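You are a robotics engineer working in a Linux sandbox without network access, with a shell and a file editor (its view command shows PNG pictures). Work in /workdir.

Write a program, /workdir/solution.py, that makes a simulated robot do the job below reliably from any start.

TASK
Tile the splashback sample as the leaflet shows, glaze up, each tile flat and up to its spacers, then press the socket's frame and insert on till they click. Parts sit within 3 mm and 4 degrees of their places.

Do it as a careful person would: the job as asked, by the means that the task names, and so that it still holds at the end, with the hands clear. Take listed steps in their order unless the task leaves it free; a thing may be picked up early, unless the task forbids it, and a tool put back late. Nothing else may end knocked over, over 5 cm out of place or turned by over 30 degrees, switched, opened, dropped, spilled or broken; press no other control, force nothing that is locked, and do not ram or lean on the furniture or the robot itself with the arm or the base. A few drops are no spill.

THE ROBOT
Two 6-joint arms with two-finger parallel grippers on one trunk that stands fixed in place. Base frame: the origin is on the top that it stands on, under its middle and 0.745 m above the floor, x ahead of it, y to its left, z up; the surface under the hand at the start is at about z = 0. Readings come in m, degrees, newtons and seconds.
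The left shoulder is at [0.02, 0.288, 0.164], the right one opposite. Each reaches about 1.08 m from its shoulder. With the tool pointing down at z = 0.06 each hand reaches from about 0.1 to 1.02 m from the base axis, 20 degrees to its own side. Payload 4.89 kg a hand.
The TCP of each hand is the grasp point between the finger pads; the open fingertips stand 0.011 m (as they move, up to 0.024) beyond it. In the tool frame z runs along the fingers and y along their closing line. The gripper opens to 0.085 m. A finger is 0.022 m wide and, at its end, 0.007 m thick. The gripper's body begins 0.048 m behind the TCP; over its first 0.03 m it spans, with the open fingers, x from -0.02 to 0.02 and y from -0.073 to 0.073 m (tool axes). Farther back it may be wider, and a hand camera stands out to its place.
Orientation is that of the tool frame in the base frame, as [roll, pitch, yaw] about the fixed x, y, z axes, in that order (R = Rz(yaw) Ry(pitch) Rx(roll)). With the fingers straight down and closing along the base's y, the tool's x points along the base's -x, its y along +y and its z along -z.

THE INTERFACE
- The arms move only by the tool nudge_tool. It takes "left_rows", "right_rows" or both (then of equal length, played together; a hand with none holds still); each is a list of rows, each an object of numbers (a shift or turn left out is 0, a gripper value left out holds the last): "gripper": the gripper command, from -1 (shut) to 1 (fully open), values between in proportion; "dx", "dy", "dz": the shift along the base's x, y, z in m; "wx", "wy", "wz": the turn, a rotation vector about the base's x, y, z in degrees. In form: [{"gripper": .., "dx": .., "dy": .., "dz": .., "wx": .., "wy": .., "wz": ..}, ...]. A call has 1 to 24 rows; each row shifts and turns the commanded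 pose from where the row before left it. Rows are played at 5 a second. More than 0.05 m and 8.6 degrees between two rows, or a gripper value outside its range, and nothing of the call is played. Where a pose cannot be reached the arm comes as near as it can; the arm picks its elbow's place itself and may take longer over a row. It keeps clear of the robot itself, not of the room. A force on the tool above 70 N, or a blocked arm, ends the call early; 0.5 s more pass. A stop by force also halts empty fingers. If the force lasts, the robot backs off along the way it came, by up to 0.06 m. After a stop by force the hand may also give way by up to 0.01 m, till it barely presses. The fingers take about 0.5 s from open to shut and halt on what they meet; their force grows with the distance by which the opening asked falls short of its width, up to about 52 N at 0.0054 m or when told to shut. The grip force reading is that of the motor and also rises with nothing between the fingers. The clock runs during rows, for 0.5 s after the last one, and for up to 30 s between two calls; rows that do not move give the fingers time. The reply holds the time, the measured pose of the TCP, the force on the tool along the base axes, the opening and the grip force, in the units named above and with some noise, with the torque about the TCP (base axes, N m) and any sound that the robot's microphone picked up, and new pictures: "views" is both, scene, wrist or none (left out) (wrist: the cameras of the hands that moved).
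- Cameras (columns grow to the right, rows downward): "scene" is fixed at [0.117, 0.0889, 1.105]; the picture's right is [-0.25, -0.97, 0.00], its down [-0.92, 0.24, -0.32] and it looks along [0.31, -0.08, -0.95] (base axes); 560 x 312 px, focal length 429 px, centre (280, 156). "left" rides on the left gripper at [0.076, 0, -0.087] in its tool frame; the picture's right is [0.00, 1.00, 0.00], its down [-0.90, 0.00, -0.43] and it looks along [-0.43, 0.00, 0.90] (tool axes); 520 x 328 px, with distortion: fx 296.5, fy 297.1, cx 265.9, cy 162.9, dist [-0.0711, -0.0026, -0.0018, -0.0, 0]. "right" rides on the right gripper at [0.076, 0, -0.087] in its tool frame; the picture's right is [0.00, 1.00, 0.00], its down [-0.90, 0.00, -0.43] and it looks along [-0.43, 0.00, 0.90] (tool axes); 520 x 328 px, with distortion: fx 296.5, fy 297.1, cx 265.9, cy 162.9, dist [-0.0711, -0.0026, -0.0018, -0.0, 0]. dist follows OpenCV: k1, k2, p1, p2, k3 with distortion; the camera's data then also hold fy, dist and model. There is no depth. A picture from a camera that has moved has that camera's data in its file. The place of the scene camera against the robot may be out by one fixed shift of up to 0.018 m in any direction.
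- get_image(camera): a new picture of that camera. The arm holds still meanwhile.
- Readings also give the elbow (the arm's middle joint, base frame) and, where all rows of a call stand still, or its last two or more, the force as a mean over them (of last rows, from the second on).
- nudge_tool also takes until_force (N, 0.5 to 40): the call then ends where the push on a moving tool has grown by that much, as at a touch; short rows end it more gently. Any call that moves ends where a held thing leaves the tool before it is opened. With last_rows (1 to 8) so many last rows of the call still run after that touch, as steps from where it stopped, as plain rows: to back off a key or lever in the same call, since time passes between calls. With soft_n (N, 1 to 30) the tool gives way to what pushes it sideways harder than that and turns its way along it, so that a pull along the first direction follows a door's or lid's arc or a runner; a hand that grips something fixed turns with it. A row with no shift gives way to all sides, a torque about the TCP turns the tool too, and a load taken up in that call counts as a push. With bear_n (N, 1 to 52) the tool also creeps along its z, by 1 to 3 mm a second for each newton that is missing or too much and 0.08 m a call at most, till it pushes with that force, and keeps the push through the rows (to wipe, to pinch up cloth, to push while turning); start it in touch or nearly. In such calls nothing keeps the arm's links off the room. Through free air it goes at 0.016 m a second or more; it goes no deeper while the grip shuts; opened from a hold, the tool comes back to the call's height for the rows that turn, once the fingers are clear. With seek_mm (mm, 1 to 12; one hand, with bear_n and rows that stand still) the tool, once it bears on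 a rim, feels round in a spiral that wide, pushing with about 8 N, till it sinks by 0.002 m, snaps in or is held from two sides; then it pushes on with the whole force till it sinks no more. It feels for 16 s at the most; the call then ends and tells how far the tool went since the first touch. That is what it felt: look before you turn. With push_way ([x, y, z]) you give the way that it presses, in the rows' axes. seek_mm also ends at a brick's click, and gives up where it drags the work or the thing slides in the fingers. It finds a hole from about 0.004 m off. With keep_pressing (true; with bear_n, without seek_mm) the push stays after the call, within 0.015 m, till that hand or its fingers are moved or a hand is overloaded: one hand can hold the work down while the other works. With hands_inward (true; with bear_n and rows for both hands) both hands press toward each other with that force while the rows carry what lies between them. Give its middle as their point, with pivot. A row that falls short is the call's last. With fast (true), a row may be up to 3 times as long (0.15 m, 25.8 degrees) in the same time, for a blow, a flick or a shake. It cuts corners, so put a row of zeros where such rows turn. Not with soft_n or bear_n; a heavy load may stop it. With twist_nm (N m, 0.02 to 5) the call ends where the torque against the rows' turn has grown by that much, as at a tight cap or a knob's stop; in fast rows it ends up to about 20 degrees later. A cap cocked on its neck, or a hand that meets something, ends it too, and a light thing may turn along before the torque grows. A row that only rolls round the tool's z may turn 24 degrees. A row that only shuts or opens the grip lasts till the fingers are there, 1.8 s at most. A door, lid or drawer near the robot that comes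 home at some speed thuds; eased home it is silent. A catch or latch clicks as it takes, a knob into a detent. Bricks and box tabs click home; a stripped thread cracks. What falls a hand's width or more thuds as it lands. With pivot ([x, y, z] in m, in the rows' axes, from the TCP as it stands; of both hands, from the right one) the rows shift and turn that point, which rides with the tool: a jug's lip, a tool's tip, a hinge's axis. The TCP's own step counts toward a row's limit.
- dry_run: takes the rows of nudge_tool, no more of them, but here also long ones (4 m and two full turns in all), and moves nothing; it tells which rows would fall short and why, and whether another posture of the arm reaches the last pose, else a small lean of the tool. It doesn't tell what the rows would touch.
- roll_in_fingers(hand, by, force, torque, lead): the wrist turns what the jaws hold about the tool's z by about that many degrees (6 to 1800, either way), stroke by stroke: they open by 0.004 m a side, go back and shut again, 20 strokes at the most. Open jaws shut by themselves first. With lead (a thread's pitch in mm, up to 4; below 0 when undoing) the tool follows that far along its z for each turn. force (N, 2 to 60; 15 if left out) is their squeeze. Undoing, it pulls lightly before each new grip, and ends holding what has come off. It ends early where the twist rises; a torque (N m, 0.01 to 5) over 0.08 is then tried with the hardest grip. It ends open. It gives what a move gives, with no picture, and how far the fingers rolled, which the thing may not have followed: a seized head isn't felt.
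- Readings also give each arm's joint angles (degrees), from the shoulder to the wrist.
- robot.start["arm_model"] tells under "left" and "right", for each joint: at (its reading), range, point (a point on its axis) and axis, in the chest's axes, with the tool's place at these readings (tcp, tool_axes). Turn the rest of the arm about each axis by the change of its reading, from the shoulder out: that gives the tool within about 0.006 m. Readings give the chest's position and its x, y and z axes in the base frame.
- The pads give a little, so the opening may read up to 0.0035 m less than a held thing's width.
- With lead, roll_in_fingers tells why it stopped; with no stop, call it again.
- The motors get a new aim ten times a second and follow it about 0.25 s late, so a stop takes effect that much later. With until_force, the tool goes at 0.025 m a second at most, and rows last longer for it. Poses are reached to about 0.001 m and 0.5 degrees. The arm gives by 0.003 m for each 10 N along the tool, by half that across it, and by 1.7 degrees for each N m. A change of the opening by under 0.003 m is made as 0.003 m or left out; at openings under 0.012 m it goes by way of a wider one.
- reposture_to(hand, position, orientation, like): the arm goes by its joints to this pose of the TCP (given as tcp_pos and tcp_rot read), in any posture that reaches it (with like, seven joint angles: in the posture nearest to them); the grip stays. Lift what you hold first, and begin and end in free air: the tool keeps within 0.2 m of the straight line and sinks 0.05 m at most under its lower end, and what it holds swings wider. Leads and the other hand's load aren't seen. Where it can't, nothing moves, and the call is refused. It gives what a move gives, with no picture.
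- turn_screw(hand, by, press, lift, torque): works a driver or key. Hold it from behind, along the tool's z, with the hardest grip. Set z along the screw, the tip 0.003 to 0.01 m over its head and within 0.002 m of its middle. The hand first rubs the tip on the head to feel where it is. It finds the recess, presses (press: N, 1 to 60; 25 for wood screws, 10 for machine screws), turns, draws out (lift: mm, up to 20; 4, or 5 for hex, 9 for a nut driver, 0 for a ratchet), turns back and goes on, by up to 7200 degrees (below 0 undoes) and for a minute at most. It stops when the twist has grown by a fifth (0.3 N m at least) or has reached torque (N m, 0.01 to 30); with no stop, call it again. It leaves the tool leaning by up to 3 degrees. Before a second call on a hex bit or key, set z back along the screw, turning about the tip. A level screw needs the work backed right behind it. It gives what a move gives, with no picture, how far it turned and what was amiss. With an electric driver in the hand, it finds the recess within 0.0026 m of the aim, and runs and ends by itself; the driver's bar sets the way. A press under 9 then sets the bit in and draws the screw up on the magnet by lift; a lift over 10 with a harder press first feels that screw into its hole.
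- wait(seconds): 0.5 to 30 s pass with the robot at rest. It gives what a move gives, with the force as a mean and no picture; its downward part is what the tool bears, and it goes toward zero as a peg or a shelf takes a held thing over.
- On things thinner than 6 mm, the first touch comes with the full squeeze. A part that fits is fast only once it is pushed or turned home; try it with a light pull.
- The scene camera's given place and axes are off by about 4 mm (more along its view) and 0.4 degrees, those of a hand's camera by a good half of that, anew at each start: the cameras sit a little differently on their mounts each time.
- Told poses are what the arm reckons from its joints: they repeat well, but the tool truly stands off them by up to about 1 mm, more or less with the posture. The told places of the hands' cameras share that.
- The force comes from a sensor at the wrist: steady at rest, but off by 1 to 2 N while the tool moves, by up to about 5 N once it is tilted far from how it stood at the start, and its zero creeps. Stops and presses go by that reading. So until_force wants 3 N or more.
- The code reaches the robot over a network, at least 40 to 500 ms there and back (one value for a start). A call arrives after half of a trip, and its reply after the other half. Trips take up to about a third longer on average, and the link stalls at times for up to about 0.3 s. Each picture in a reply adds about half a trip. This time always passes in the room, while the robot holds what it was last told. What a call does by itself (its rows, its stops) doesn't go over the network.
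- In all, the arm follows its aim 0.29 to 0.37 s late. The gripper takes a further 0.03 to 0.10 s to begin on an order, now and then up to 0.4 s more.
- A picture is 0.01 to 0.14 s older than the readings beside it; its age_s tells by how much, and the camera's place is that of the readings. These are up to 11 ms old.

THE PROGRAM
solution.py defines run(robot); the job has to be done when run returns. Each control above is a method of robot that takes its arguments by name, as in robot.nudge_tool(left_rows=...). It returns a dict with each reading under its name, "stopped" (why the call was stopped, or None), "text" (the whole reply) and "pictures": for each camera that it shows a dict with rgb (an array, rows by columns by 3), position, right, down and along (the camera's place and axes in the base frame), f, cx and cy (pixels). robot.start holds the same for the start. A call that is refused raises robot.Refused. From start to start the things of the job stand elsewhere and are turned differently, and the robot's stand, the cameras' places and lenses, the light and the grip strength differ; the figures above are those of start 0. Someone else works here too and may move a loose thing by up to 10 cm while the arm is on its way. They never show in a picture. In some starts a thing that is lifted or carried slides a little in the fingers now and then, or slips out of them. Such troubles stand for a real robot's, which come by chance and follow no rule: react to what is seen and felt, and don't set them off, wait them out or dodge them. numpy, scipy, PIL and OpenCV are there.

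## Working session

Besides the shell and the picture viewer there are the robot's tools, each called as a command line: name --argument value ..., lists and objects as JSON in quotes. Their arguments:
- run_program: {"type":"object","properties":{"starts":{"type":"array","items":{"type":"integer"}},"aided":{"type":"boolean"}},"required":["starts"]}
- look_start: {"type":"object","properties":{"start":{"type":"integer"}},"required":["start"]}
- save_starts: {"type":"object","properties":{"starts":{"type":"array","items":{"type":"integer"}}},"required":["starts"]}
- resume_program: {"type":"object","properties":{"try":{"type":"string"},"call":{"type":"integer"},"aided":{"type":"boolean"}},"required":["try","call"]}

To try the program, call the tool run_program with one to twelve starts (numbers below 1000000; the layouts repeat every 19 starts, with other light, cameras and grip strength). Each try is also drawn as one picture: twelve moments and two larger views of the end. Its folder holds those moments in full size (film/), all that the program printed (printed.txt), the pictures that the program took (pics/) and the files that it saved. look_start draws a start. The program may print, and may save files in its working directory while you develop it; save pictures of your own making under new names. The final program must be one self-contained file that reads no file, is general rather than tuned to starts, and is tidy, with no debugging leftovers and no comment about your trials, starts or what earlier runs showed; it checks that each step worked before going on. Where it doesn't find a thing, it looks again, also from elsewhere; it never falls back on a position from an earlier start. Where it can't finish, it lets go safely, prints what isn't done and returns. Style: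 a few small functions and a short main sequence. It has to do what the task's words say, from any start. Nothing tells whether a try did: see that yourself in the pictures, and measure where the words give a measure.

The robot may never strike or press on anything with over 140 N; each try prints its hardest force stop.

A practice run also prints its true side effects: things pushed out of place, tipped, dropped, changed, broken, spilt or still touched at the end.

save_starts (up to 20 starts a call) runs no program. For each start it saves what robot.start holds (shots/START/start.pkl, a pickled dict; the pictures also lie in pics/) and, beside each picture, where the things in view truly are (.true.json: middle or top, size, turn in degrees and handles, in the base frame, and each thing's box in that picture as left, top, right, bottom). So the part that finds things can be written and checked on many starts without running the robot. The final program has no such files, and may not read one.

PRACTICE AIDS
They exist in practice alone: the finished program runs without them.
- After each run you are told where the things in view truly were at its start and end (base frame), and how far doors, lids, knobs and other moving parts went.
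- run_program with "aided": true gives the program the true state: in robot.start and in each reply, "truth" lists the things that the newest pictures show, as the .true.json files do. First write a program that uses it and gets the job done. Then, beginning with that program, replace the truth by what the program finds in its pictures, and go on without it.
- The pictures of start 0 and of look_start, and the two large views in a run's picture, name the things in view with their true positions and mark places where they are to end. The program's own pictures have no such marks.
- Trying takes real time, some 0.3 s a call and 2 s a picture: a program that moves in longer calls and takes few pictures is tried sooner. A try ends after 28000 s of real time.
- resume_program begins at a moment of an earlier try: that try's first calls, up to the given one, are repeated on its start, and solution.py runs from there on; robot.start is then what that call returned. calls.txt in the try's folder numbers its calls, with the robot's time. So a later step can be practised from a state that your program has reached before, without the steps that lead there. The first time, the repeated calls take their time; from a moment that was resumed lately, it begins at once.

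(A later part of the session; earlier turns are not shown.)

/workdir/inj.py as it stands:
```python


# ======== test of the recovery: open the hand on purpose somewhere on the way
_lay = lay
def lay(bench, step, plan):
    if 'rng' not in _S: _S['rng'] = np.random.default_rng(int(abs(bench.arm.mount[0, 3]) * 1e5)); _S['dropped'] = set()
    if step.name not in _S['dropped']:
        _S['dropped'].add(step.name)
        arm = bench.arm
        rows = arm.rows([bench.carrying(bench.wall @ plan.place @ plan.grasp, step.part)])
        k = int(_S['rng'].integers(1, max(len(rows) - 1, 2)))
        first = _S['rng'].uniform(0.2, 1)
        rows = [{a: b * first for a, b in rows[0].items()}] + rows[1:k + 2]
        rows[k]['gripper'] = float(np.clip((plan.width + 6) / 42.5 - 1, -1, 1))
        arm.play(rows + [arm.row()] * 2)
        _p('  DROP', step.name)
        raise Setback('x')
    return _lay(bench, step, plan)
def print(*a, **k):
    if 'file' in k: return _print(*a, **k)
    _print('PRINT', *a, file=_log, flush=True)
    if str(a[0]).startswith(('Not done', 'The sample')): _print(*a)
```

```bash
cd /workdir && wc -l main.py dbg.py inj.py && cat main.py
```

```text
  970 main.py
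   70 dbg.py
   22 inj.py
 1062 total
"""Tile the splashback sample as its leaflet shows, then click the socket on.

Lengths are in mm, angles in degrees, and poses are 4x4 matrices. A part's frame lies in the
middle of its top face. The wall's lies on its adhesive bed, x away from the robot, y to the left.
"""
from collections import namedtuple
from copy import copy
from itertools import product

import cv2
import numpy as np
from numpy.linalg import inv, norm
from scipy.spatial.transform import Rotation


class Setback(Exception):
    """A step did not work out."""


# ---------------------------------------------------------------- geometry

def pose(shift=(0, 0, 0), turn=(0, 0, 0)):
    matrix = np.eye(4)
    matrix[:3, :3] = Rotation.from_rotvec(turn, degrees=True).as_matrix()
    matrix[:3, 3] = shift
    return matrix


def level(x, y, z, yaw=0):
    return pose((x, y, z), (0, 0, yaw))


def downward(x, y, z, yaw, lean=0):
    """A hand pointing down. At yaw 0 it closes along y, and it leans about its closing line."""
    return level(x, y, z, yaw) @ pose(turn=(0, 180 - lean, 0))


def raised(at, by):
    return level(0, 0, by) @ at


def turn_of(at):
    return Rotation.from_matrix(at[:3, :3]).as_rotvec(degrees=True)


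def tilt_of(at):
    return np.degrees(np.arccos(np.clip(at[2, 2], -1, 1)))


def levelled(at):
    return level(*at[:3, 3], np.degrees(np.arctan2(at[1, 0] - at[0, 1], at[0, 0] + at[1, 1])))


def apply(at, points):
    return np.asarray(points, float) @ at[:3, :3].T + at[:3, 3]


def distance(a, b):
    return norm(a[:3, 3] - b[:3, 3])


def apart(a, b):
    """The distance as seen from above."""
    return norm(a[:2, 3] - b[:2, 3])


def angle(a, b):
    return norm(turn_of(inv(a) @ b))


def near(a, b, mm, degrees):
    return distance(a, b) < mm and angle(a, b) < degrees


def loop(corners, z=0):
    return [(x, y, z) for x, y in corners + corners[:1]]


def rectangle(half_x, half_y, z=0):
    return loop([(-half_x, -half_y), (half_x, -half_y), (half_x, half_y), (-half_x, half_y)], z)


# ---------------------------------------------------------------- the kit and the gripper

class Shape:
    """Edges to look for in pictures; outlines run with the material on their left."""

    def __init__(self, lines, height=8, colour=None, symmetry=1, grips=(), rest=(0, 30), skirt=0,
                 spacing=2):
        self.lines = [np.array(line, float) for line in lines]
        self.height, self.colour, self.symmetry = height, colour, symmetry
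        self.grips, self.rest, self.skirt = grips, rest, skirt
        sides = [(a, b, norm(b - a)) for line in self.lines for a, b in zip(line, line[1:])]
        samples = [(a + (b - a) * share, (b - a) / length, number if length > 15 else -1)
                   for number, (a, b, length) in enumerate(sides)
                   for share in np.linspace(0, 1, int(length / spacing) + 2)[1:-1]]
        self.points, self.along, self.side = map(np.array, zip(*samples))
        self.inward = np.cross((0, 0, 1), self.along)
        self.half = np.abs(self.lines[0]).max(0)[:2]
        self.face = self.points + 5 * self.inward
        self.face = self.face[norm(self.face[:, None] - self.points, axis=2).min(1) > 4]

    def silhouette(self, view, at):
        """The outline's points; where the camera sees a side face, those of its lower edge."""
        eye = apply(inv(at), view.camera[:3, 3])
        showing = (((self.points - eye) * self.inward).sum(1) > 0) & (self.side >= 0)
        return self.points - np.outer(showing, (0, 0, self.skirt))

    def contrast(self, inside, outside):
        """How much of an edge lies between the colours; out of glare, a glaze ends with its hue."""
        change = inside - outside
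        if self.colour not in (green, teal):
            return norm(change, axis=-1)
        fading = self.colour(*np.moveaxis(change, -1, 0) - change.mean(-1))
        glare = np.clip(inside.min(-1) / 400 - 0.35, 0, 1)
        return np.maximum(fading + glare * norm(change, axis=-1), 0)

    def twins(self, at):
        """The poses in which the part looks and fits the same."""
        return [at @ level(0, 0, 0, 360 * k / self.symmetry) for k in range(self.symmetry)]

    def nearest_twin(self, at, to):
        return min(self.twins(at), key=lambda twin: angle(twin, to))


def green(r, g, b):
    return g - 0.75 * r - 0.35 * b


def teal(r, g, b):
    return b - 1.2 * r


def pale(r, g, b):
    return np.min([g - 45, 4 * g - 3 * r, 5 * r - 4 * g, 2 * b - g], 0)


def across(offsets, x=0, width=50, bite=6):
    return [Grip(x, y, 90, width, bite) for y in offsets]


Grip = namedtuple("Grip", "x y yaw width bite")
Step = namedtuple("Step", "name part place slide clicks proud", defaults=(0, False, 2.5))
Found = namedtuple("Found", "part at score")
Plan = namedtuple("Plan", "cost key room width opening grasp place")

BOX = level(-24.5, 0, 12)
RECESS = loop([(19.7 * np.cos(a), -19.7 * np.sin(a)) for a in np.radians(range(0, 360, 9))])
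TRIM, TRIMS = Shape([rectangle(80, 1.5)], 9), (level(0, 156.5, 9), level(0, -156.5, 9))
WALL = Shape([rectangle(92, 165), apply(BOX, rectangle(28, 28)), apply(BOX, rectangle(25, 25)[::-1])],
             colour=pale, symmetry=4)
LEFT_CUT = Shape([loop([(-25, -47), (5, -47), (5, -75), (25, -75), (25, 75), (-25, 75)], -1)],
                 colour=green, grips=across([-3]) + across([20, -22, 40], bite=4))
RIGHT_CUT = Shape([loop([(-25, -75), (25, -75), (25, 75), (5, 75), (5, 47), (-25, 47)], -1)],
                  colour=green, grips=across([3]) + across([-20, 22, -40], bite=4))
NOTCHED = Shape([loop([(-25, -75), (25, -75), (25, -30), (-1, -30), (-1, 30), (25, 30), (25, 75),
                       (-25, 75)], -1)],
                colour=teal, grips=across([0, 12, -12], -13, 24) + across([45, -45]), rest=(-13, 30))
WHOLE = Shape([rectangle(25, 75, -1)], colour=teal, symmetry=2, grips=across([0, 18, -18, 40, -40]))
HALF = Shape([rectangle(25, 37, -1)], colour=pale, symmetry=2, grips=across([0, 12, -12, 24, -24]))
FRAME = Shape([rectangle(40.2, 40.2), rectangle(29, 29)[::-1]], 10, pale, 4,
              [Grip(0, 0, yaw, 81, 7) for yaw in (0, 90)], rest=(0, 63), skirt=8)
INSERT = Shape([rectangle(28, 28), RECESS], 29, pale, 2,
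               [Grip(0, 0, yaw, 56, 7) for yaw in (90, 0)], rest=(0, 39), skirt=8)

# What stands in the fingers' way on the kit's board and on the wall: top faces and half sizes.
BATTENS = ((90, 275), (90, 360), (5, 255), (5, 356), (-80, 228), (-80, 272), (-80, 338), (-80, 382))
SPACERS = ((26.5, 45), (26.5, 125), (-26.5, 52), (-26.5, 95), (-26.5, 130))
BOARD_SOLIDS = [(np.eye(4), (155, 450)), (level(-115, -60, 22), (33, 33)),
                *((level(x, side * y, 7), (14, 5)) for x, y in BATTENS for side in (1, -1))]
WALL_SOLIDS = [(np.eye(4), WALL.half), (BOX, (28, 28)), *((at, (80, 3)) for at in TRIMS),
               *((level(x, side * y, 4), (2, 6)) for x, y in SPACERS for side in (1, -1))]

# The leaflet's steps. An outer tile is laid a finger's thickness off its place and slid home.
STEPS = (
    Step("left corner cut tile", LEFT_CUT, level(0, 76.6, 8)),
    Step("right corner cut tile", RIGHT_CUT, level(0, -76.6, 8)),
    Step("notched tile", NOTCHED, level(-53, 0, 8), -13),
    Step("whole tile", WHOLE, level(53, 0, 8), 13),
    Step("back left half tile", HALF, level(53, 114.7, 8), 13),
    Step("front left half tile", HALF, level(-53, 114.7, 8), -13),
    Step("back right half tile", HALF, level(53, -114.7, 8), 13),
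    Step("front right half tile", HALF, level(-53, -114.7, 8), -13),
    Step("socket frame", FRAME, raised(BOX, 6), clicks=True, proud=3),
    Step("socket insert", INSERT, raised(BOX, 9), clicks=True, proud=9),
)

OPEN = 85.3
CAMERA = np.array([76, 0, -87])
PADS = Shape([[(x, side * (OPEN / 2 + y), z) for x, y, z in line] for side in (1, -1) for line in (
    [(-11, 0, -24), (-11, 0, 9)], [(-9, 0, 10.7), (9, 0, 10.7)],
    [(9.3, 0.5, 10.7), (9.3, 6.5, 10.7)], [(11, 1.5, -26.8), (11, 7, -26.8)])], spacing=1)


def fingertip(gap):
    """How far the fingertips stand beyond the TCP; they swing on links of 57 mm."""
    return np.sqrt(57.15 ** 2 - (gap / 2 - 5.3) ** 2) - 32.7


def finger(gap, side):
    """Points on one finger and its knuckle, in the tool frame."""
    profile = ((0, 7, 11), (5, 8, 11), (9, 11, 11), (20, 13, 11), (34, 15, 11), (41, 22, 14),
               (48, 31, 20), (60, 31, 20))
    return np.array([(across * half_width, side * (gap / 2 + out * thick), fingertip(gap) - up)
                     for up, thick, half_width in profile
                     for across in (-1, -0.5, 0, 0.5, 1) for out in (0, 0.5, 1)])


def hand_points(gap):
    """Points on the fingers and under the camera."""
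    camera = CAMERA + list(product((-30, 0, 30), (-25, 0, 25), [15]))
    return np.vstack([finger(gap, 1), finger(gap, -1), camera])


# ---------------------------------------------------------------- seeing

class View:
    """A hand camera's picture, with a mask of what the hand leaves in sight."""

    def __init__(self, picture, correction=np.eye(4)):
        self.rgb = cv2.GaussianBlur(np.float32(picture["rgb"]), (0, 0), 0.7)
        self.slope = norm(np.dstack(np.gradient(self.rgb, axis=(0, 1))), axis=2)
        self.blown = cv2.erode(np.float32(self.rgb.min(2) > 240), np.ones((3, 3)))
        self.clear = np.pad(np.ones(np.subtract(self.rgb.shape[:2], 8), np.float32), 4)
        self.focal = np.array([picture["f"], picture.get("fy", picture["f"])])
        self.centre = np.array([picture["cx"], picture["cy"]])
        self.lens = picture.get("dist", np.zeros(5))
        axes = [picture[name] for name in ("right", "down", "along")]
        told = np.column_stack(axes + [np.multiply(picture["position"], 1000)])
        self.camera = correction @ np.vstack([told, (0, 0, 0, 1)])

    def project(self, points):
        local = apply(inv(self.camera), points)
        x, y = (np.clip(local[..., k] / np.maximum(local[..., 2], 1), -1.3, 1.3) for k in (0, 1))
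        k1, k2, p1, p2, k3 = self.lens
        r2 = x * x + y * y
        bend = 1 + r2 * (k1 + r2 * (k2 + r2 * k3))
        u = x * bend + 2 * p1 * x * y + p2 * (r2 + 2 * x * x)
        v = y * bend + 2 * p2 * x * y + p1 * (r2 + 2 * y * y)
        return np.stack([u, v], -1) * self.focal + self.centre

    def read(self, image, points):
        """The image's values at those of the points that are in sight."""
        pixels = self.project(points)
        return sample(image, pixels)[sample(self.clear, pixels) > 0.5]

    def hide(self, points):
        hull = cv2.convexHull(np.int32(self.project(points)))
        cv2.fillConvexPoly(self.clear, hull, 0)
        cv2.polylines(self.clear, [hull], True, 0, 5)

    def without(self, part, at):
        """This view with the part masked out."""
        view, mask = copy(self), np.zeros_like(self.clear)
        for depth in np.linspace(0, part.height, 5):
            face = [np.int32(self.project(apply(at, line - (0, 0, depth)))) for line in part.lines]
            cv2.fillPoly(mask, face if part is FRAME else face[:1], 1)
        view.clear = self.clear * (1 - cv2.dilate(mask, np.ones((7, 7))))
        return view


def sample(image, pixels):
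    pixels = np.float32(pixels)
    grid = pixels.reshape(len(pixels), -1, 2)
    return cv2.remap(image, grid, None, cv2.INTER_LINEAR).reshape(pixels.shape[:-1] + image.shape[2:])


def scan_edges(view, shape, at, points, reach):
    """For each outline point: its pixel, its normal, and the offset of the edge seen (or inf)."""
    pixels = view.project(apply(at, points))
    along = view.project(apply(at, points + shape.along)) - pixels
    along /= norm(along, axis=1, keepdims=True) + 1e-9
    normals = along[:, ::-1] * (-1, 1)
    offsets = np.arange(-reach - 1, reach + 1.1, 0.5)
    scans = pixels[:, None] + offsets[:, None] * normals[:, None]
    profile = np.mean([sample(view.rgb, scans + k * along[:, None]) for k in (-1.5, 0, 1.5)], 0)
    slope = shape.contrast(profile[:, :-2], profile[:, 2:])
    before, middle, after = slope[:, :-2], slope[:, 1:-1], slope[:, 2:]
    peaks = (middle >= before) & (middle > after) & (middle > 2.5)
    exact = offsets[2:-2] + (after - before) / np.maximum(2 * middle - before - after, 1e-3) / 4
    best = np.argmax(peaks * middle * np.exp(-(offsets[2:-2] / reach) ** 2), 1)
    seen = peaks.any(1) & (sample(view.clear, pixels) > 0.5)
    return pixels, normals, np.where(seen, exact[np.arange(len(best)), best], np.inf)


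def find_edges(view, shape, at, reach):
    """Scan the outline. A side face shows by either of its edges, so wide scans leave it out."""
    pixels, normals, offsets = scan_edges(view, shape, at, shape.points, reach)
    if shape.skirt:
        lower, _, lower_offsets = scan_edges(view, shape, at, shape.silhouette(view, at), reach)
        offsets = np.where(np.abs(lower_offsets) < np.abs(offsets), lower_offsets, offsets)
        offsets[(np.abs(((lower - pixels) * normals).sum(1)) > 1.5) & (reach > 2)] = np.inf
    return pixels, normals, offsets


def fit(view, shape, guess, slack, reaches=(8, 5, 3, 2, 2)):
    """The pose near the guess that lays the shape on the picture's edges.

    slack says how uncertain the guess is in its three shifts and three turns.
    """
    def moved(change):
        return guess @ pose(change[:3], change[3:])

    change, prior = np.zeros(6), np.diag(1 / np.square(slack))
    for reach in reaches:
        pixels, normals, offsets = find_edges(view, shape, moved(change), reach)
        nudged = [view.project(apply(moved(change + e), shape.points)) for e in 0.1 * np.eye(6)]
        seen = np.isfinite(offsets)
        slopes, offsets = 10 * ((nudged - pixels) * normals).sum(2).T[seen], offsets[seen]
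        step = np.zeros(6)
        for scale in np.multiply(reach, (1, 0.5, 0.3, 0.3)):
            weighted = slopes.T / (1 + ((offsets - slopes @ step) / scale) ** 2) ** 2
            step = np.linalg.solve(weighted @ slopes + prior, weighted @ offsets - prior @ change)
        change += step
    return moved(change)


def sharpness(view, shape, at, shifts=np.zeros((1, 3))):
    """How sharp the edges under the outline are, for each of its shifts."""
    def under(image, points):
        return sample(image, view.project(apply(at, shifts[:, None] + points)))

    if shape.colour in (green, teal):
        inset = shape.inward * distance(at, view.camera) / view.focal[0]
        edges = shape.contrast(under(view.rgb, shape.points + inset), under(view.rgb, shape.points - inset))
    else:
        edges = under(view.slope, shape.points)
    if shape.skirt:
        edges = np.maximum(edges, under(view.slope, shape.silhouette(view, at)))
    return (np.sqrt(edges) * under(view.clear, shape.points)).mean(1)


def best_shift(view, shape, guess, spans, step=0.7):
    """The guess, shifted within these spans to where its outline lies on the sharpest edges."""
    shifts = np.array(list(product(*(np.arange(-span, span + 0.1, step) for span in spans))))
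< truncated lines 341-639 >
...self, at):
        self.loose = [one for one in self.loose if apart(one.at, at) > 35]

    def see_wall(self, view, span):
        """The wall's pose in this view; None if it is not within the span of where it was."""
        standing = [(step.part, step.place) for step in self.done if step.clicks]
        for part, place in standing + [(TRIM, place) for place in TRIMS]:
            view = view.without(part, self.wall @ place)
        guess = best_shift(view, WALL, self.wall, (span, span, 0))
        at = fit(view, WALL, guess, (1.5, 1.5, span / 3, 0.01, 0.01, span / 3), (3, 2, 2))
        return levelled(at) if support(view, WALL, at, in_sight=0.1) > 0.55 else None

    def measure(self, view, wall, step):
        """Note where the step's part lies on the wall, if it is near its place."""
        if not step.clicks:
            view = view.without(FRAME, wall @ raised(BOX, 6))
        at = find_near(view, step.part, wall @ step.place)
        self.laid.pop(step.name, None)
        if at is not None:
            self.laid[step.name] = inv(wall) @ at

    def inspect(self):
        """Look at the whole wall to see what lies on it, then at its box from close by to aim."""
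        arm = self.arm
        for attempt in range(4):
            arm.go(self.wall @ downward(-15 - 15 * attempt, 50 * arm.side, 205, -90 * arm.side, -10))
            arm.jaws(OPEN)
            view = arm.look()
            wall = self.see_wall(view, span=7)
            if wall is not None:
                break
            self.survey(attempt)
        else:
            raise Setback("the sample wall is not to be seen")
        self.wall = wall
        for step in STEPS[:len(self.done) + 1]:
            self.measure(view, wall, step)
        arm.go(wall @ downward(-15, -30 * arm.side, 75, -90 * arm.side))
        closer = self.see_wall(arm.look(), span=2.1)
        self.wall = wall if closer is None else closer

    def seems_off(self, step):
        """Whether the part was last seen near its place but not on it."""
        at = self.laid.get(step.name, step.place)
        return apart(at, step.place) > 2 or angle(at, step.place) > 2.5

    def is_off(self, step):
        """Whether the tile still seems off its place when seen from straight above."""
        if self.seems_off(step) or step.name not in self.laid:
            camera = self.wall @ step.place @ downward(0, 0, 190, -90 * self.arm.side, -25)
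            self.arm.go(camera @ pose(-CAMERA))
            view = self.arm.look()
            wall = self.see_wall(view, span=1.4)
            self.measure(view, self.wall if wall is None else wall, step)
        return self.seems_off(step)

    def lying_ready(self, step):
        """The part's pose, if it can be slid or pressed home from where it lies; else None."""
        if step.name not in self.laid or step.clicks and self.seems_off(step):
            return None
        return self.wall @ self.laid[step.name]

    def clearance(self, points):
        """How far the points stay from everything known."""
        solids = [(np.eye(4), (2000, 2000))]
        solids += [(self.board @ top, half) for top, half in BOARD_SOLIDS]
        solids += [(self.wall @ top, half) for top, half in WALL_SOLIDS]
        solids += [(self.wall @ step.place, step.part.half) for step in self.done]
        solids += [(one.at, one.part.half) for one in self.loose]
        local = [(apply(inv(top), points), half) for top, half in solids]
        return min(np.maximum((np.abs(p[:, :2]) - half).max(1), 2 * p[:, 2] + 3).min() for p, half in local)

    def headroom(self, hand, part):
        """How far that pose of the hand has to be raised for the part to pass over the wall."""
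        return max(self.wall[2, 3] + 42 + part.height - hand[2, 3], 15)

    def carrying(self, hand, part):
        return raised(hand, self.headroom(hand, part))

    def hovering(self, hand, part):
        return hand @ level(0, 0, -max(self.headroom(hand, part), 50))


# ---------------------------------------------------------------- picking up

def grasp_options(bench, step, at):
    """The ways for the working arm to take the part, best first; a grasp is hand in part frame."""
    easy, options = downward(0, 0, 0, -70 * bench.arm.side), []
    for (rank, grip), flip, lean, spare in product(enumerate(step.part.grips), (0, 180), (0, 18, -18), (9, 4)):
        corner, opening = 10 * abs(np.sin(np.radians(lean))), min(grip.width + spare, OPEN)
        grasp = (downward(grip.x, grip.y, corner - grip.bite, grip.yaw + flip, lean)
                 @ level(0, 0, -fingertip(grip.width)))
        room, slant = bench.clearance(apply(at @ grasp, hand_points(opening))), 180 - tilt_of(at @ grasp)
        place = min(step.part.twins(level(step.slide, 0, 0) @ step.place),
                    key=lambda twin: angle(easy, twin @ grasp))
        twist = angle(easy, at @ grasp) + angle(easy, place @ grasp)
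        key = (step.name, rank, lean)
        cost = (3 * max(4 - min(room, spare / 2), 0) + 20 * (room < 0) + 2 * rank + abs(lean) / 3
                + twist / 90 + max(slant - 35, 0) + 5 * bench.failed_grasps.count(key))
        if slant < 56 and grip.bite - corner > 2:
            options.append(Plan(cost, key, room, grip.width, opening, grasp, place))
    return sorted(options, key=lambda plan: plan.cost)


def plan_grasp(bench, step, at):
    """Choose an arm and a grasp with which both the part and its place are in reach."""
    def awkwardness(arm):
        return distance(arm.foot, at) + 1000 * (distance(arm.foot, at) < 262)

    for swap in (awkwardness(bench.idle) < awkwardness(bench.arm) - 250, True):
        if swap:
            bench.swap_arms()
        for plan in grasp_options(bench, step, at):
            take, put = at @ plan.grasp, bench.wall @ plan.place @ plan.grasp
            over_take, over_put = (bench.carrying(hand, step.part) for hand in (take, put))
            if bench.arm.reaches(bench.hovering(take, step.part), take, over_take, over_put, put):
                return plan
    raise Setback("no hand can get at it")


def approach(bench, step):
    """Bring the open hand over the nearest such part, looking again until it lies as expected."""
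    expected = bench.wall @ step.place
    for _ in range(6):
        matching = [one.at for one in bench.loose if one.part is step.part]
        if not matching:
            break
        expected = min(matching, key=lambda at: distance(at, expected))
        bench.forget(expected)
        plan = plan_grasp(bench, step, expected)
        hover = bench.hovering(expected @ plan.grasp, step.part)
        bench.arm.go(raised(hover, min(apart(hover, bench.arm.at), 50)), hover)
        slopes = [expected @ pose(turn=(x, y, 0)) for x, y in ((0, 0), (20, 0), (-20, 0), (0, 20), (0, -20))]
        for one in bench.find_loose([bench.arm.look()], slopes, in_sight=0.6):
            twin = one.part.nearest_twin(one.at, expected)
            if one.part is step.part and near(twin, expected, 3, 4):
                bench.forget(twin)
                return plan, twin
    raise Setback("it is not to be seen")


def make_room(bench, step, at):
    """Slide the part to the nearest spot where the fingers fit round it; False if there is none."""
    part = step.part
    underside = apply(at, part.points + 2 * part.inward - (0, 0, part.height - 2))
    for length, heading in product((12, 25, 45), (0, 180, 90, 270, 45, 135, 225, 315)):
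        way = length * (levelled(at) @ level(0, 0, 0, heading))[:3, 0]
        swept, to = np.vstack([underside + share * way for share in (0.25, 0.5, 0.75, 1)]), pose(way) @ at
        if (bench.over_wall(to) == bench.over_wall(at) and bench.clearance(swept) > 0
                and any(plan.room > 3 for plan in grasp_options(bench, step, to))):
            drag(bench.arm, part, at, [to])
            bench.arm.jaws(OPEN)
            bench.loose.append(Found(part, to, 1))
            return True
    return False


def pick(bench, step):
    """Take the part and lift it; gives the plan by which it is held."""
    plan, at = approach(bench, step)
    if plan.room < 0.5 and make_room(bench, step, at):
        plan, at = approach(bench, step)
    arm = bench.arm
    arm.jaws(plan.opening)
    arm.go(at @ plan.grasp @ level(0, 0, -50))
    bench.failed_grasps.append(plan.key)
    if arm.feel(34 * arm.at[:3, 2], pace=5, force=6):
        raise Setback("the hand met something on its way down")
    view = arm.look()
    at = fit(view, step.part, at, (2, 2, 2, 0.1, 0.1, 2))
    if likeness(view, step.part, at) < 0.6:
        bench.failed_grasps.pop()
        raise Setback("it is no longer where it was seen")
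    arm.settle(at @ plan.grasp @ level(0, 0, -16))
    arm.feel(16 * arm.at[:3, 2], pace=2, force=5)
    if distance(arm.at, at @ plan.grasp) > 3:
        raise Setback("the fingers did not get round it")
    arm.jaws(plan.width - 8)
    if abs(arm.gap - plan.width) > 4:
        raise Setback("the fingers did not close on it")
    bench.failed_grasps.clear()
    if not arm.shift((0, 0, 15), pace=4):
        raise Setback(arm.reply["stopped"])
    arm.go(bench.carrying(arm.at, step.part), bench.carrying(levelled(at) @ plan.grasp, step.part))
    return plan


# ---------------------------------------------------------------- putting in place

def see_held(arm, part, grasp):
    """Measure how the part sits in the fingers, where it can slide and swivel between the pads."""
    view, expected = arm.look(), arm.at @ inv(grasp)

    def fitted(guess, swivel):
        slack = np.abs(grasp[:3, :3]) @ np.array([(3, 0.5, 1.5), (0.1, swivel, 0.5)]).T
        return fit(view, part, guess, slack.T.ravel())

    at = max((fitted(arm.at @ pose((slid, 0, 0), (0, swivel, 0)) @ inv(grasp), 2)
              for swivel in (0, 6, -6) for slid in (0, 2, -2, 4, -4, 7, -7, 10, -10)),
             key=lambda at: sharpness(view, part, at)[0] * (1 - angle(at, expected) / 200))
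    if not arm.holds():
        raise Setback("it slipped out of the fingers")
    if support(view, part, at) < 0.55:
        return grasp
    if near(at, expected, 15, 2.2):
        at = fitted(level(*at[:3, 3] - expected[:3, 3]) @ expected, 0.02)
    return inv(at) @ arm.at


def lower(arm, goal, proud):
    """Lower the hand to the goal; if its load lands on an edge, rub it about till it drops in."""
    arm.settle(raised(goal, arm.at[2, 3] - goal[2, 3]))
    arm.feel((0, 0, goal[2, 3] - arm.at[2, 3] - 3))
    for x, y in ((1.5, 0), (-1.5, 0), (0, 1.5), (0, -1.5), (0, 0)):
        if arm.holds() and arm.at[2, 3] - goal[2, 3] > proud:
            arm.rub(level(x, y, 0) @ goal, force=4)
    if not arm.holds():
        raise Setback("it slipped out of the fingers")
    return arm.at[2, 3] - goal[2, 3] <= proud


def lay(bench, step, plan):
    """Lower the part onto its place and let go once it is down; gives where it then lies."""
    arm, place, grasp = bench.arm, bench.wall @ plan.place, plan.grasp
    for _ in range(3):
        arm.go(bench.carrying(place @ grasp, step.part))
        grasp = see_held(arm, step.part, grasp)
        if lower(arm, place @ grasp, step.proud):
            at = arm.at @ inv(grasp)
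            arm.jaws(plan.width + 4)
            arm.rise(20)
            return at
    raise Setback("it does not go down into its place")


def rest_on(arm, part, at):
    """Set both fingertips lightly on the part; gives the hand's pose in the part's frame."""
    x, gap = part.rest
    arm.jaws(gap)
    hands = [twin @ downward(x, 0, fingertip(gap), yaw) for twin in part.twins(at) for yaw in (0, 180)]
    hand = min(hands, key=lambda hand: angle(downward(0, 0, 0, -55 * arm.side), hand))
    arm.go(raised(hand, max(arm.at[2, 3] - hand[2, 3], 15)))
    arm.settle(raised(hand, 15))
    if not arm.feel((0, 0, -22), pace=1.5):
        raise Setback("the fingers do not find it")
    return inv(at) @ arm.at


def drag(arm, part, at, stations):
    """Slide the part through these poses under two fingertips; gives the height of its top."""
    hold = rest_on(arm, part, at)
    for station in stations + stations[-1:]:
        arm.rub(station @ hold, force=6)
    top = arm.at[2, 3] - fingertip(arm.gap)
    arm.rise(20)
    return top


def slide_home(bench, step, at):
    """Bed the tile and slide it up to its spacers."""
    home = step.part.nearest_twin(bench.wall @ step.place, at)
    stations = [pose(x * bench.wall[:3, 0]) @ home for x in (step.slide, -step.slide / 10)]
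    if abs(drag(bench.arm, step.part, levelled(at), stations) - home[2, 3]) > 1.8:
        raise Setback("it does not lie flat")


def press_home(bench, step, at):
    """Press on the part, harder each time, until it clicks."""
    arm = bench.arm
    arm.clicked = False
    rest_on(arm, step.part, levelled(at))
    for force in range(14, 51, 6):
        if not arm.clicked:
            arm.play([arm.row()] * 6, bear_n=force)
    arm.rise(30)
    if not arm.clicked:
        raise Setback("it did not click")


def let_go(arm):
    """Set down whatever is in the hand, open it and rise clear."""
    if arm.holds():
        arm.feel((0, 0, -arm.at[2, 3]), pace=3)
    if arm.gap > 5:
        arm.jaws(arm.gap + 5)
    arm.rise(max(220 - arm.at[2, 3], 0))


def install(bench, step):
    """Do one of the leaflet's steps; after a setback, look round and try again."""
    at = None
    for attempt in range(10):
        try:
            if at is None:
                if attempt:
                    bench.search(attempt - 1)
                at = lay(bench, step, pick(bench, step))
            (press_home if step.clicks else slide_home)(bench, step, at)
        except Setback as setback:
            print(f"{step.name}: {setback}")
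            let_go(bench.arm)
            bench.inspect()
            # A dropped part may lie ready; one that would not go home is picked up again.
            at = bench.lying_ready(step) if at is None else None
            continue
        bench.inspect()
        if step.clicks or not bench.is_off(step):
            return
        at = bench.lying_ready(step)
    raise Setback(f"gave up on the {step.name}")


def shifted_tiles(bench):
    return [step for step in bench.done if not step.clicks and bench.seems_off(step)]


def straighten(bench):
    """Slide back any tile that the later work has shifted."""
    for step in filter(bench.is_off, shifted_tiles(bench)):
        slide_home(bench, step._replace(slide=step.slide / 4), bench.lying_ready(step))
        bench.inspect()
        bench.is_off(step)


def run(robot):
    bench = Bench(robot)
    try:
        bench.prepare()
        for step in STEPS:
            install(bench, step)
            bench.done.append(step)
            straighten(bench)
    except (Setback, robot.Refused) as trouble:
        print(f"Stopped: {trouble}")
    let_go(bench.arm)
    amiss = [step.name for step in (*shifted_tiles(bench), *bench.to_do)]
    print("Not done: " + ", ".join(amiss) if amiss else "The sample is tiled and the socket is on.")
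```

```bash
cd /workdir && cat dbg.py inj.py ed.py lg.sh vv.py; ls runs | tail -20
```

```text
# ======== development logging
import pickle as _pk, time as _time, sys as _sys
np.set_printoptions(precision=1, suppress=True, linewidth=200)
_log=open('log.txt','w'); _S={'truth':[], 'n':0}
def _p(*a): print(*a,file=_log,flush=True)
_N={id(globals()[k]):k for k in 'WALL LEFT_CUT RIGHT_CUT NOTCHED WHOLE HALF FRAME INSERT PADS'.split()}
def _f(T): return ' '.join(f'{v:.1f}' for v in T[:3,3])+' / '+' '.join(f'{v:.1f}' for v in turn_of(T))
class _R:
    def __init__(s,r): s.r=r; s.Refused=r.Refused; s.start=r.start; s.last={}
    def __getattr__(s,k):
        def f(**kw):
            r=getattr(s.r,k)(**kw); _S['n']+=1
            fr=_sys._getframe(1); st=[]
            while fr and len(st)<5: st.append(fr.f_code.co_name); fr=fr.f_back
            who='<'.join(x for x in st if x not in('play','w','run','_run','install','shift','_lk','_see','_inspect','_survey','picture','prepare'))
            h='left' if 'left_rows' in kw else 'right'
            if k=='nudge_tool':
                ex={a:b for a,b in r.items() if not a.startswith(('left_','right_','chest')) and 'allow' not in a and 'stopped' not in a and 'so far' not in a and a not in('time','text','pictures','stopped','truth')}
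                _p(f"#{_S['n']} t{r['time']} {who} {h[0]}{len(kw[h+'_rows'])}",{a:b for a,b in kw.items() if 'rows' not in a} or '',np.array(r[h+'_tcp_pos'])*1000,np.array(r[h+'_tcp_rot']),'F',np.array(r[h+'_force']),'g',round(r[h+'_finger_gap']*1000,1),r[h+'_grasp_force'],('STOP '+r['stopped'][11:120].replace('the force on the tool changed by as much as was asked; the commanded pose now lies on','touch')) if r['stopped'] else '',ex or '')
            elif k=='dry_run': _p(f"#{_S['n']} dry {h[0]}",r['text'][:110].replace('\n','|'))
            else: _p(f"#{_S['n']} {k} {who}")
            if k=='get_image':
                _S['pic']=list(r['pictures'].values())[0]
                if 'truth' in r:
                    _S['truth']=r['truth']
                    for t in r['truth']:
                        key=(t['name'],tuple(t['centre']),t['yaw'],t['tilt'])
                        if key not in s.last: s.last[key]=1; _p('   TRUE',*key)
            return r
        return f
_look=Arm.look
def _lk(s):
    v=_look(s); _pk.dump(dict(pic={**_S['pic'],'rgb':cv2.imencode('.png',_S['pic']['rgb'])[1]},at=s.at,mount=s.mount,gap=s.gap,truth=_S['truth']),open(f"v{_S['n']:04d}.pkl",'wb')); return v
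Arm.look=_lk
_sup=support
def support(view,shape,at,*a,**k):
    r=_sup(view,shape,at,*a,**k); c=_sys._getframe(1).f_code.co_name
    if c=='likeness': c=_sys._getframe(2).f_code.co_name+'<'+_sys._getframe(3).f_code.co_name
    if ('detect' not in c and 'lambda' not in c and 'placing' not in c) or (r>0.6 and 'approach' in c): _p(f'   see {c} {_N.get(id(shape))} {r:.2f} at',_f(at))
    return r
_insp=Bench.inspect
def _inspect(s):
    _insp(s); _p('  CHECK',len(s.done),' | '.join(f'{i}: '+(_f(inv(t.place)@s.laid[t.name]) if s.laid.get(t.name) is not None else 'unseen') for i,t in enumerate(STEPS[:len(s.done)+1])))
Bench.inspect=_inspect
_ms=Bench.measure
def _measure(s,view,w,t):
    _ms(s,view,w,t)
    if _sys._getframe(1).f_code.co_name=='is_off': _p('  CLOSE',t.name,_f(inv(t.place)@s.laid[t.name]) if t.name in s.laid else 'unseen')
Bench.measure=_measure
_sh=see_held
def _see(arm,part,grasp):
    r=_sh(arm,part,grasp); _p('  HELD',_N[id(part)],_f(inv(_S['b'].wall)@arm.at@inv(r)),'slid',_f(grasp@inv(r))); return r
see_held=_see
_pg=plan_grasp
def plan_grasp(bench,*a,**k):
    _p('  TARGET',_f(a[1])); r=_pg(bench,*a,**k); _p('  PLAN',bench.arm.name,r.key,round(r.cost,1),round(r.room,1),r.opening,'at',_f(a[1])); return r
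_sv=Bench.survey
def _survey(s,*a):
    _S['b']=s; _sv(s,*a)
    for o in s.loose: _p('  LOOSE',_N[id(o.part)],round(o.score,2),_f(o.at))
Bench.survey=_survey
_print=print
def print(*a,**k):
    _print(*a,**k)
    if 'file' not in k: _print('PRINT',*a,file=_log,flush=True)
_run=run
def run(robot):
    t=_time.process_time(); _run(_R(robot)); _p('cpu',_time.process_time()-t)


# ======== test of the recovery: open the hand on purpose somewhere on the way
_lay = lay
def lay(bench, step, plan):
    if 'rng' not in _S: _S['rng'] = np.random.default_rng(int(abs(bench.arm.mount[0, 3]) * 1e5)); _S['dropped'] = set()
    if step.name not in _S['dropped']:
        _S['dropped'].add(step.name)
        arm = bench.arm
        rows = arm.rows([bench.carrying(bench.wall @ plan.place @ plan.grasp, step.part)])
        k = int(_S['rng'].integers(1, max(len(rows) - 1, 2)))
        first = _S['rng'].uniform(0.2, 1)
        rows = [{a: b * first for a, b in rows[0].items()}] + rows[1:k + 2]
        rows[k]['gripper'] = float(np.clip((plan.width + 6) / 42.5 - 1, -1, 1))
        arm.play(rows + [arm.row()] * 2)
        _p('  DROP', step.name)
        raise Setback('x')
    return _lay(bench, step, plan)
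def print(*a, **k):
    if 'file' in k: return _print(*a, **k)
    _print('PRINT', *a, file=_log, flush=True)
    if str(a[0]).startswith(('Not done', 'The sample')): _print(*a)
s=open('main.py').read()
def sub(a,b,new):
    global s
    assert s.count(a)==1,(s.count(a),a)
    i=s.index(a); j=s.index(b,i) if b else len(s); s=s[:i]+new+s[j:]
def rep(a,b):
    global s
    assert a in s,a; s=s.replace(a,b)
def save():
    compile(s,'main','exec'); open('main.py','w').write(s); open('solution.py','w').write(s+open('dbg.py').read())
#!/bin/bash
# lg.sh run [from to]: short log
L=$(ls runs/$1*/log.txt | head -1)
if [ -n "$2" ]; then sed -n "/^#$2 /,/^#$3 /p" $L | sed -E 's/ +/ /g; s/\[ /[/g; s/ \]/]/g; s/ t[0-9.]+ / /' | cut -c1-170
else awk '/^#/{n=$1} /CHECK|CLOSE|PRINT|HELD|PLAN|cpu/{print n,$0}' $L | sed -E 's/ +/ /g; s/Grip.*//; s/(CHECK [0-9]+ ).*\|/\1/; s/stopped in row . \(/(/; s/; the commanded.*//' | cut -c1-150; fi
import pickle,glob,sys,cv2,numpy as np
import main as M
from main import *
np.set_printoptions(precision=1,suppress=True,linewidth=170)
NM={'sample wall block':WALL,'left corner cut tile':LEFT_CUT,'right corner cut tile':RIGHT_CUT,'notched tile':NOTCHED,'whole tile':WHOLE,'half tile':HALF,'socket frame':FRAME,'socket insert':INSERT}
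def f(T): return ' '.join(f'{v:.1f}' for v in T[:3,3])+' / '+' '.join(f'{v:.1f}' for v in turn_of(T))
def load(run,n=None):
    fn=run if n is None else glob.glob(f'runs/{run}*/v{n:04d}.pkl')[0]
    d=pickle.load(open(fn,'rb')); pic={**d['pic'],'rgb':cv2.imdecode(d['pic']['rgb'],1)}
    v=View(pic,d['at']@d['mount']@inv(d['at']))
    for s in (1,-1): v.hide(apply(d['at'],finger(d['gap'],s)))
    v.d=d; v.raw=pic['rgb']; v.fn=fn[5:-4]; return v
def truths(v,name):
    P=NM[name]; return [level(*(np.array(t['centre'])*1000+(0,0,P.height/2 if P is not WALL else 16)),t['yaw']+90) for t in v.d['truth'] if t['name']==name]
def draw(v,items=(),S=1.5,mask=False):
    im=v.raw*(0.6+0.4*v.clear[...,None]) if mask else v.raw
    im=cv2.resize(np.uint8(im),None,fx=S,fy=S,interpolation=cv2.INTER_CUBIC)[:,:,::-1].copy()
    for sh,T in items:
        for u in (v.project(apply(T,sh.points))+.5)*S-.5: cv2.circle(im,(int(round(u[0])),int(round(u[1]))),0,(0,0,255),1)
    cv2.putText(im,v.fn,(3,14),0,0.45,(0,255,255),1)
    return im
def mont(ims,cols=2,out='v/a.png'):
    ims=list(ims)
    while len(ims)%cols: ims.append(ims[0]*0)
    cv2.imwrite(out,np.vstack([np.hstack(ims[i:i+cols]) for i in range(0,len(ims),cols)]))
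if __name__=='__main__':
    cols,S=int(sys.argv[1]),float(sys.argv[2]); L=[]
    for a in sys.argv[3:]:
        r,ns=a.split(':'); L+=[draw(load(r,int(n)),S=S) for n in ns.split(',')]
    mont(L,cols)
014_start1
014_start3
015_start21
015_start23
015_start24
015_start25
015_start26
015_start27
015_start28
015_start29
015_start30
015_start31
015_start32
015_start33
016_start0
016_start1
016_start24
016_start27
016_start28
016_start30
```

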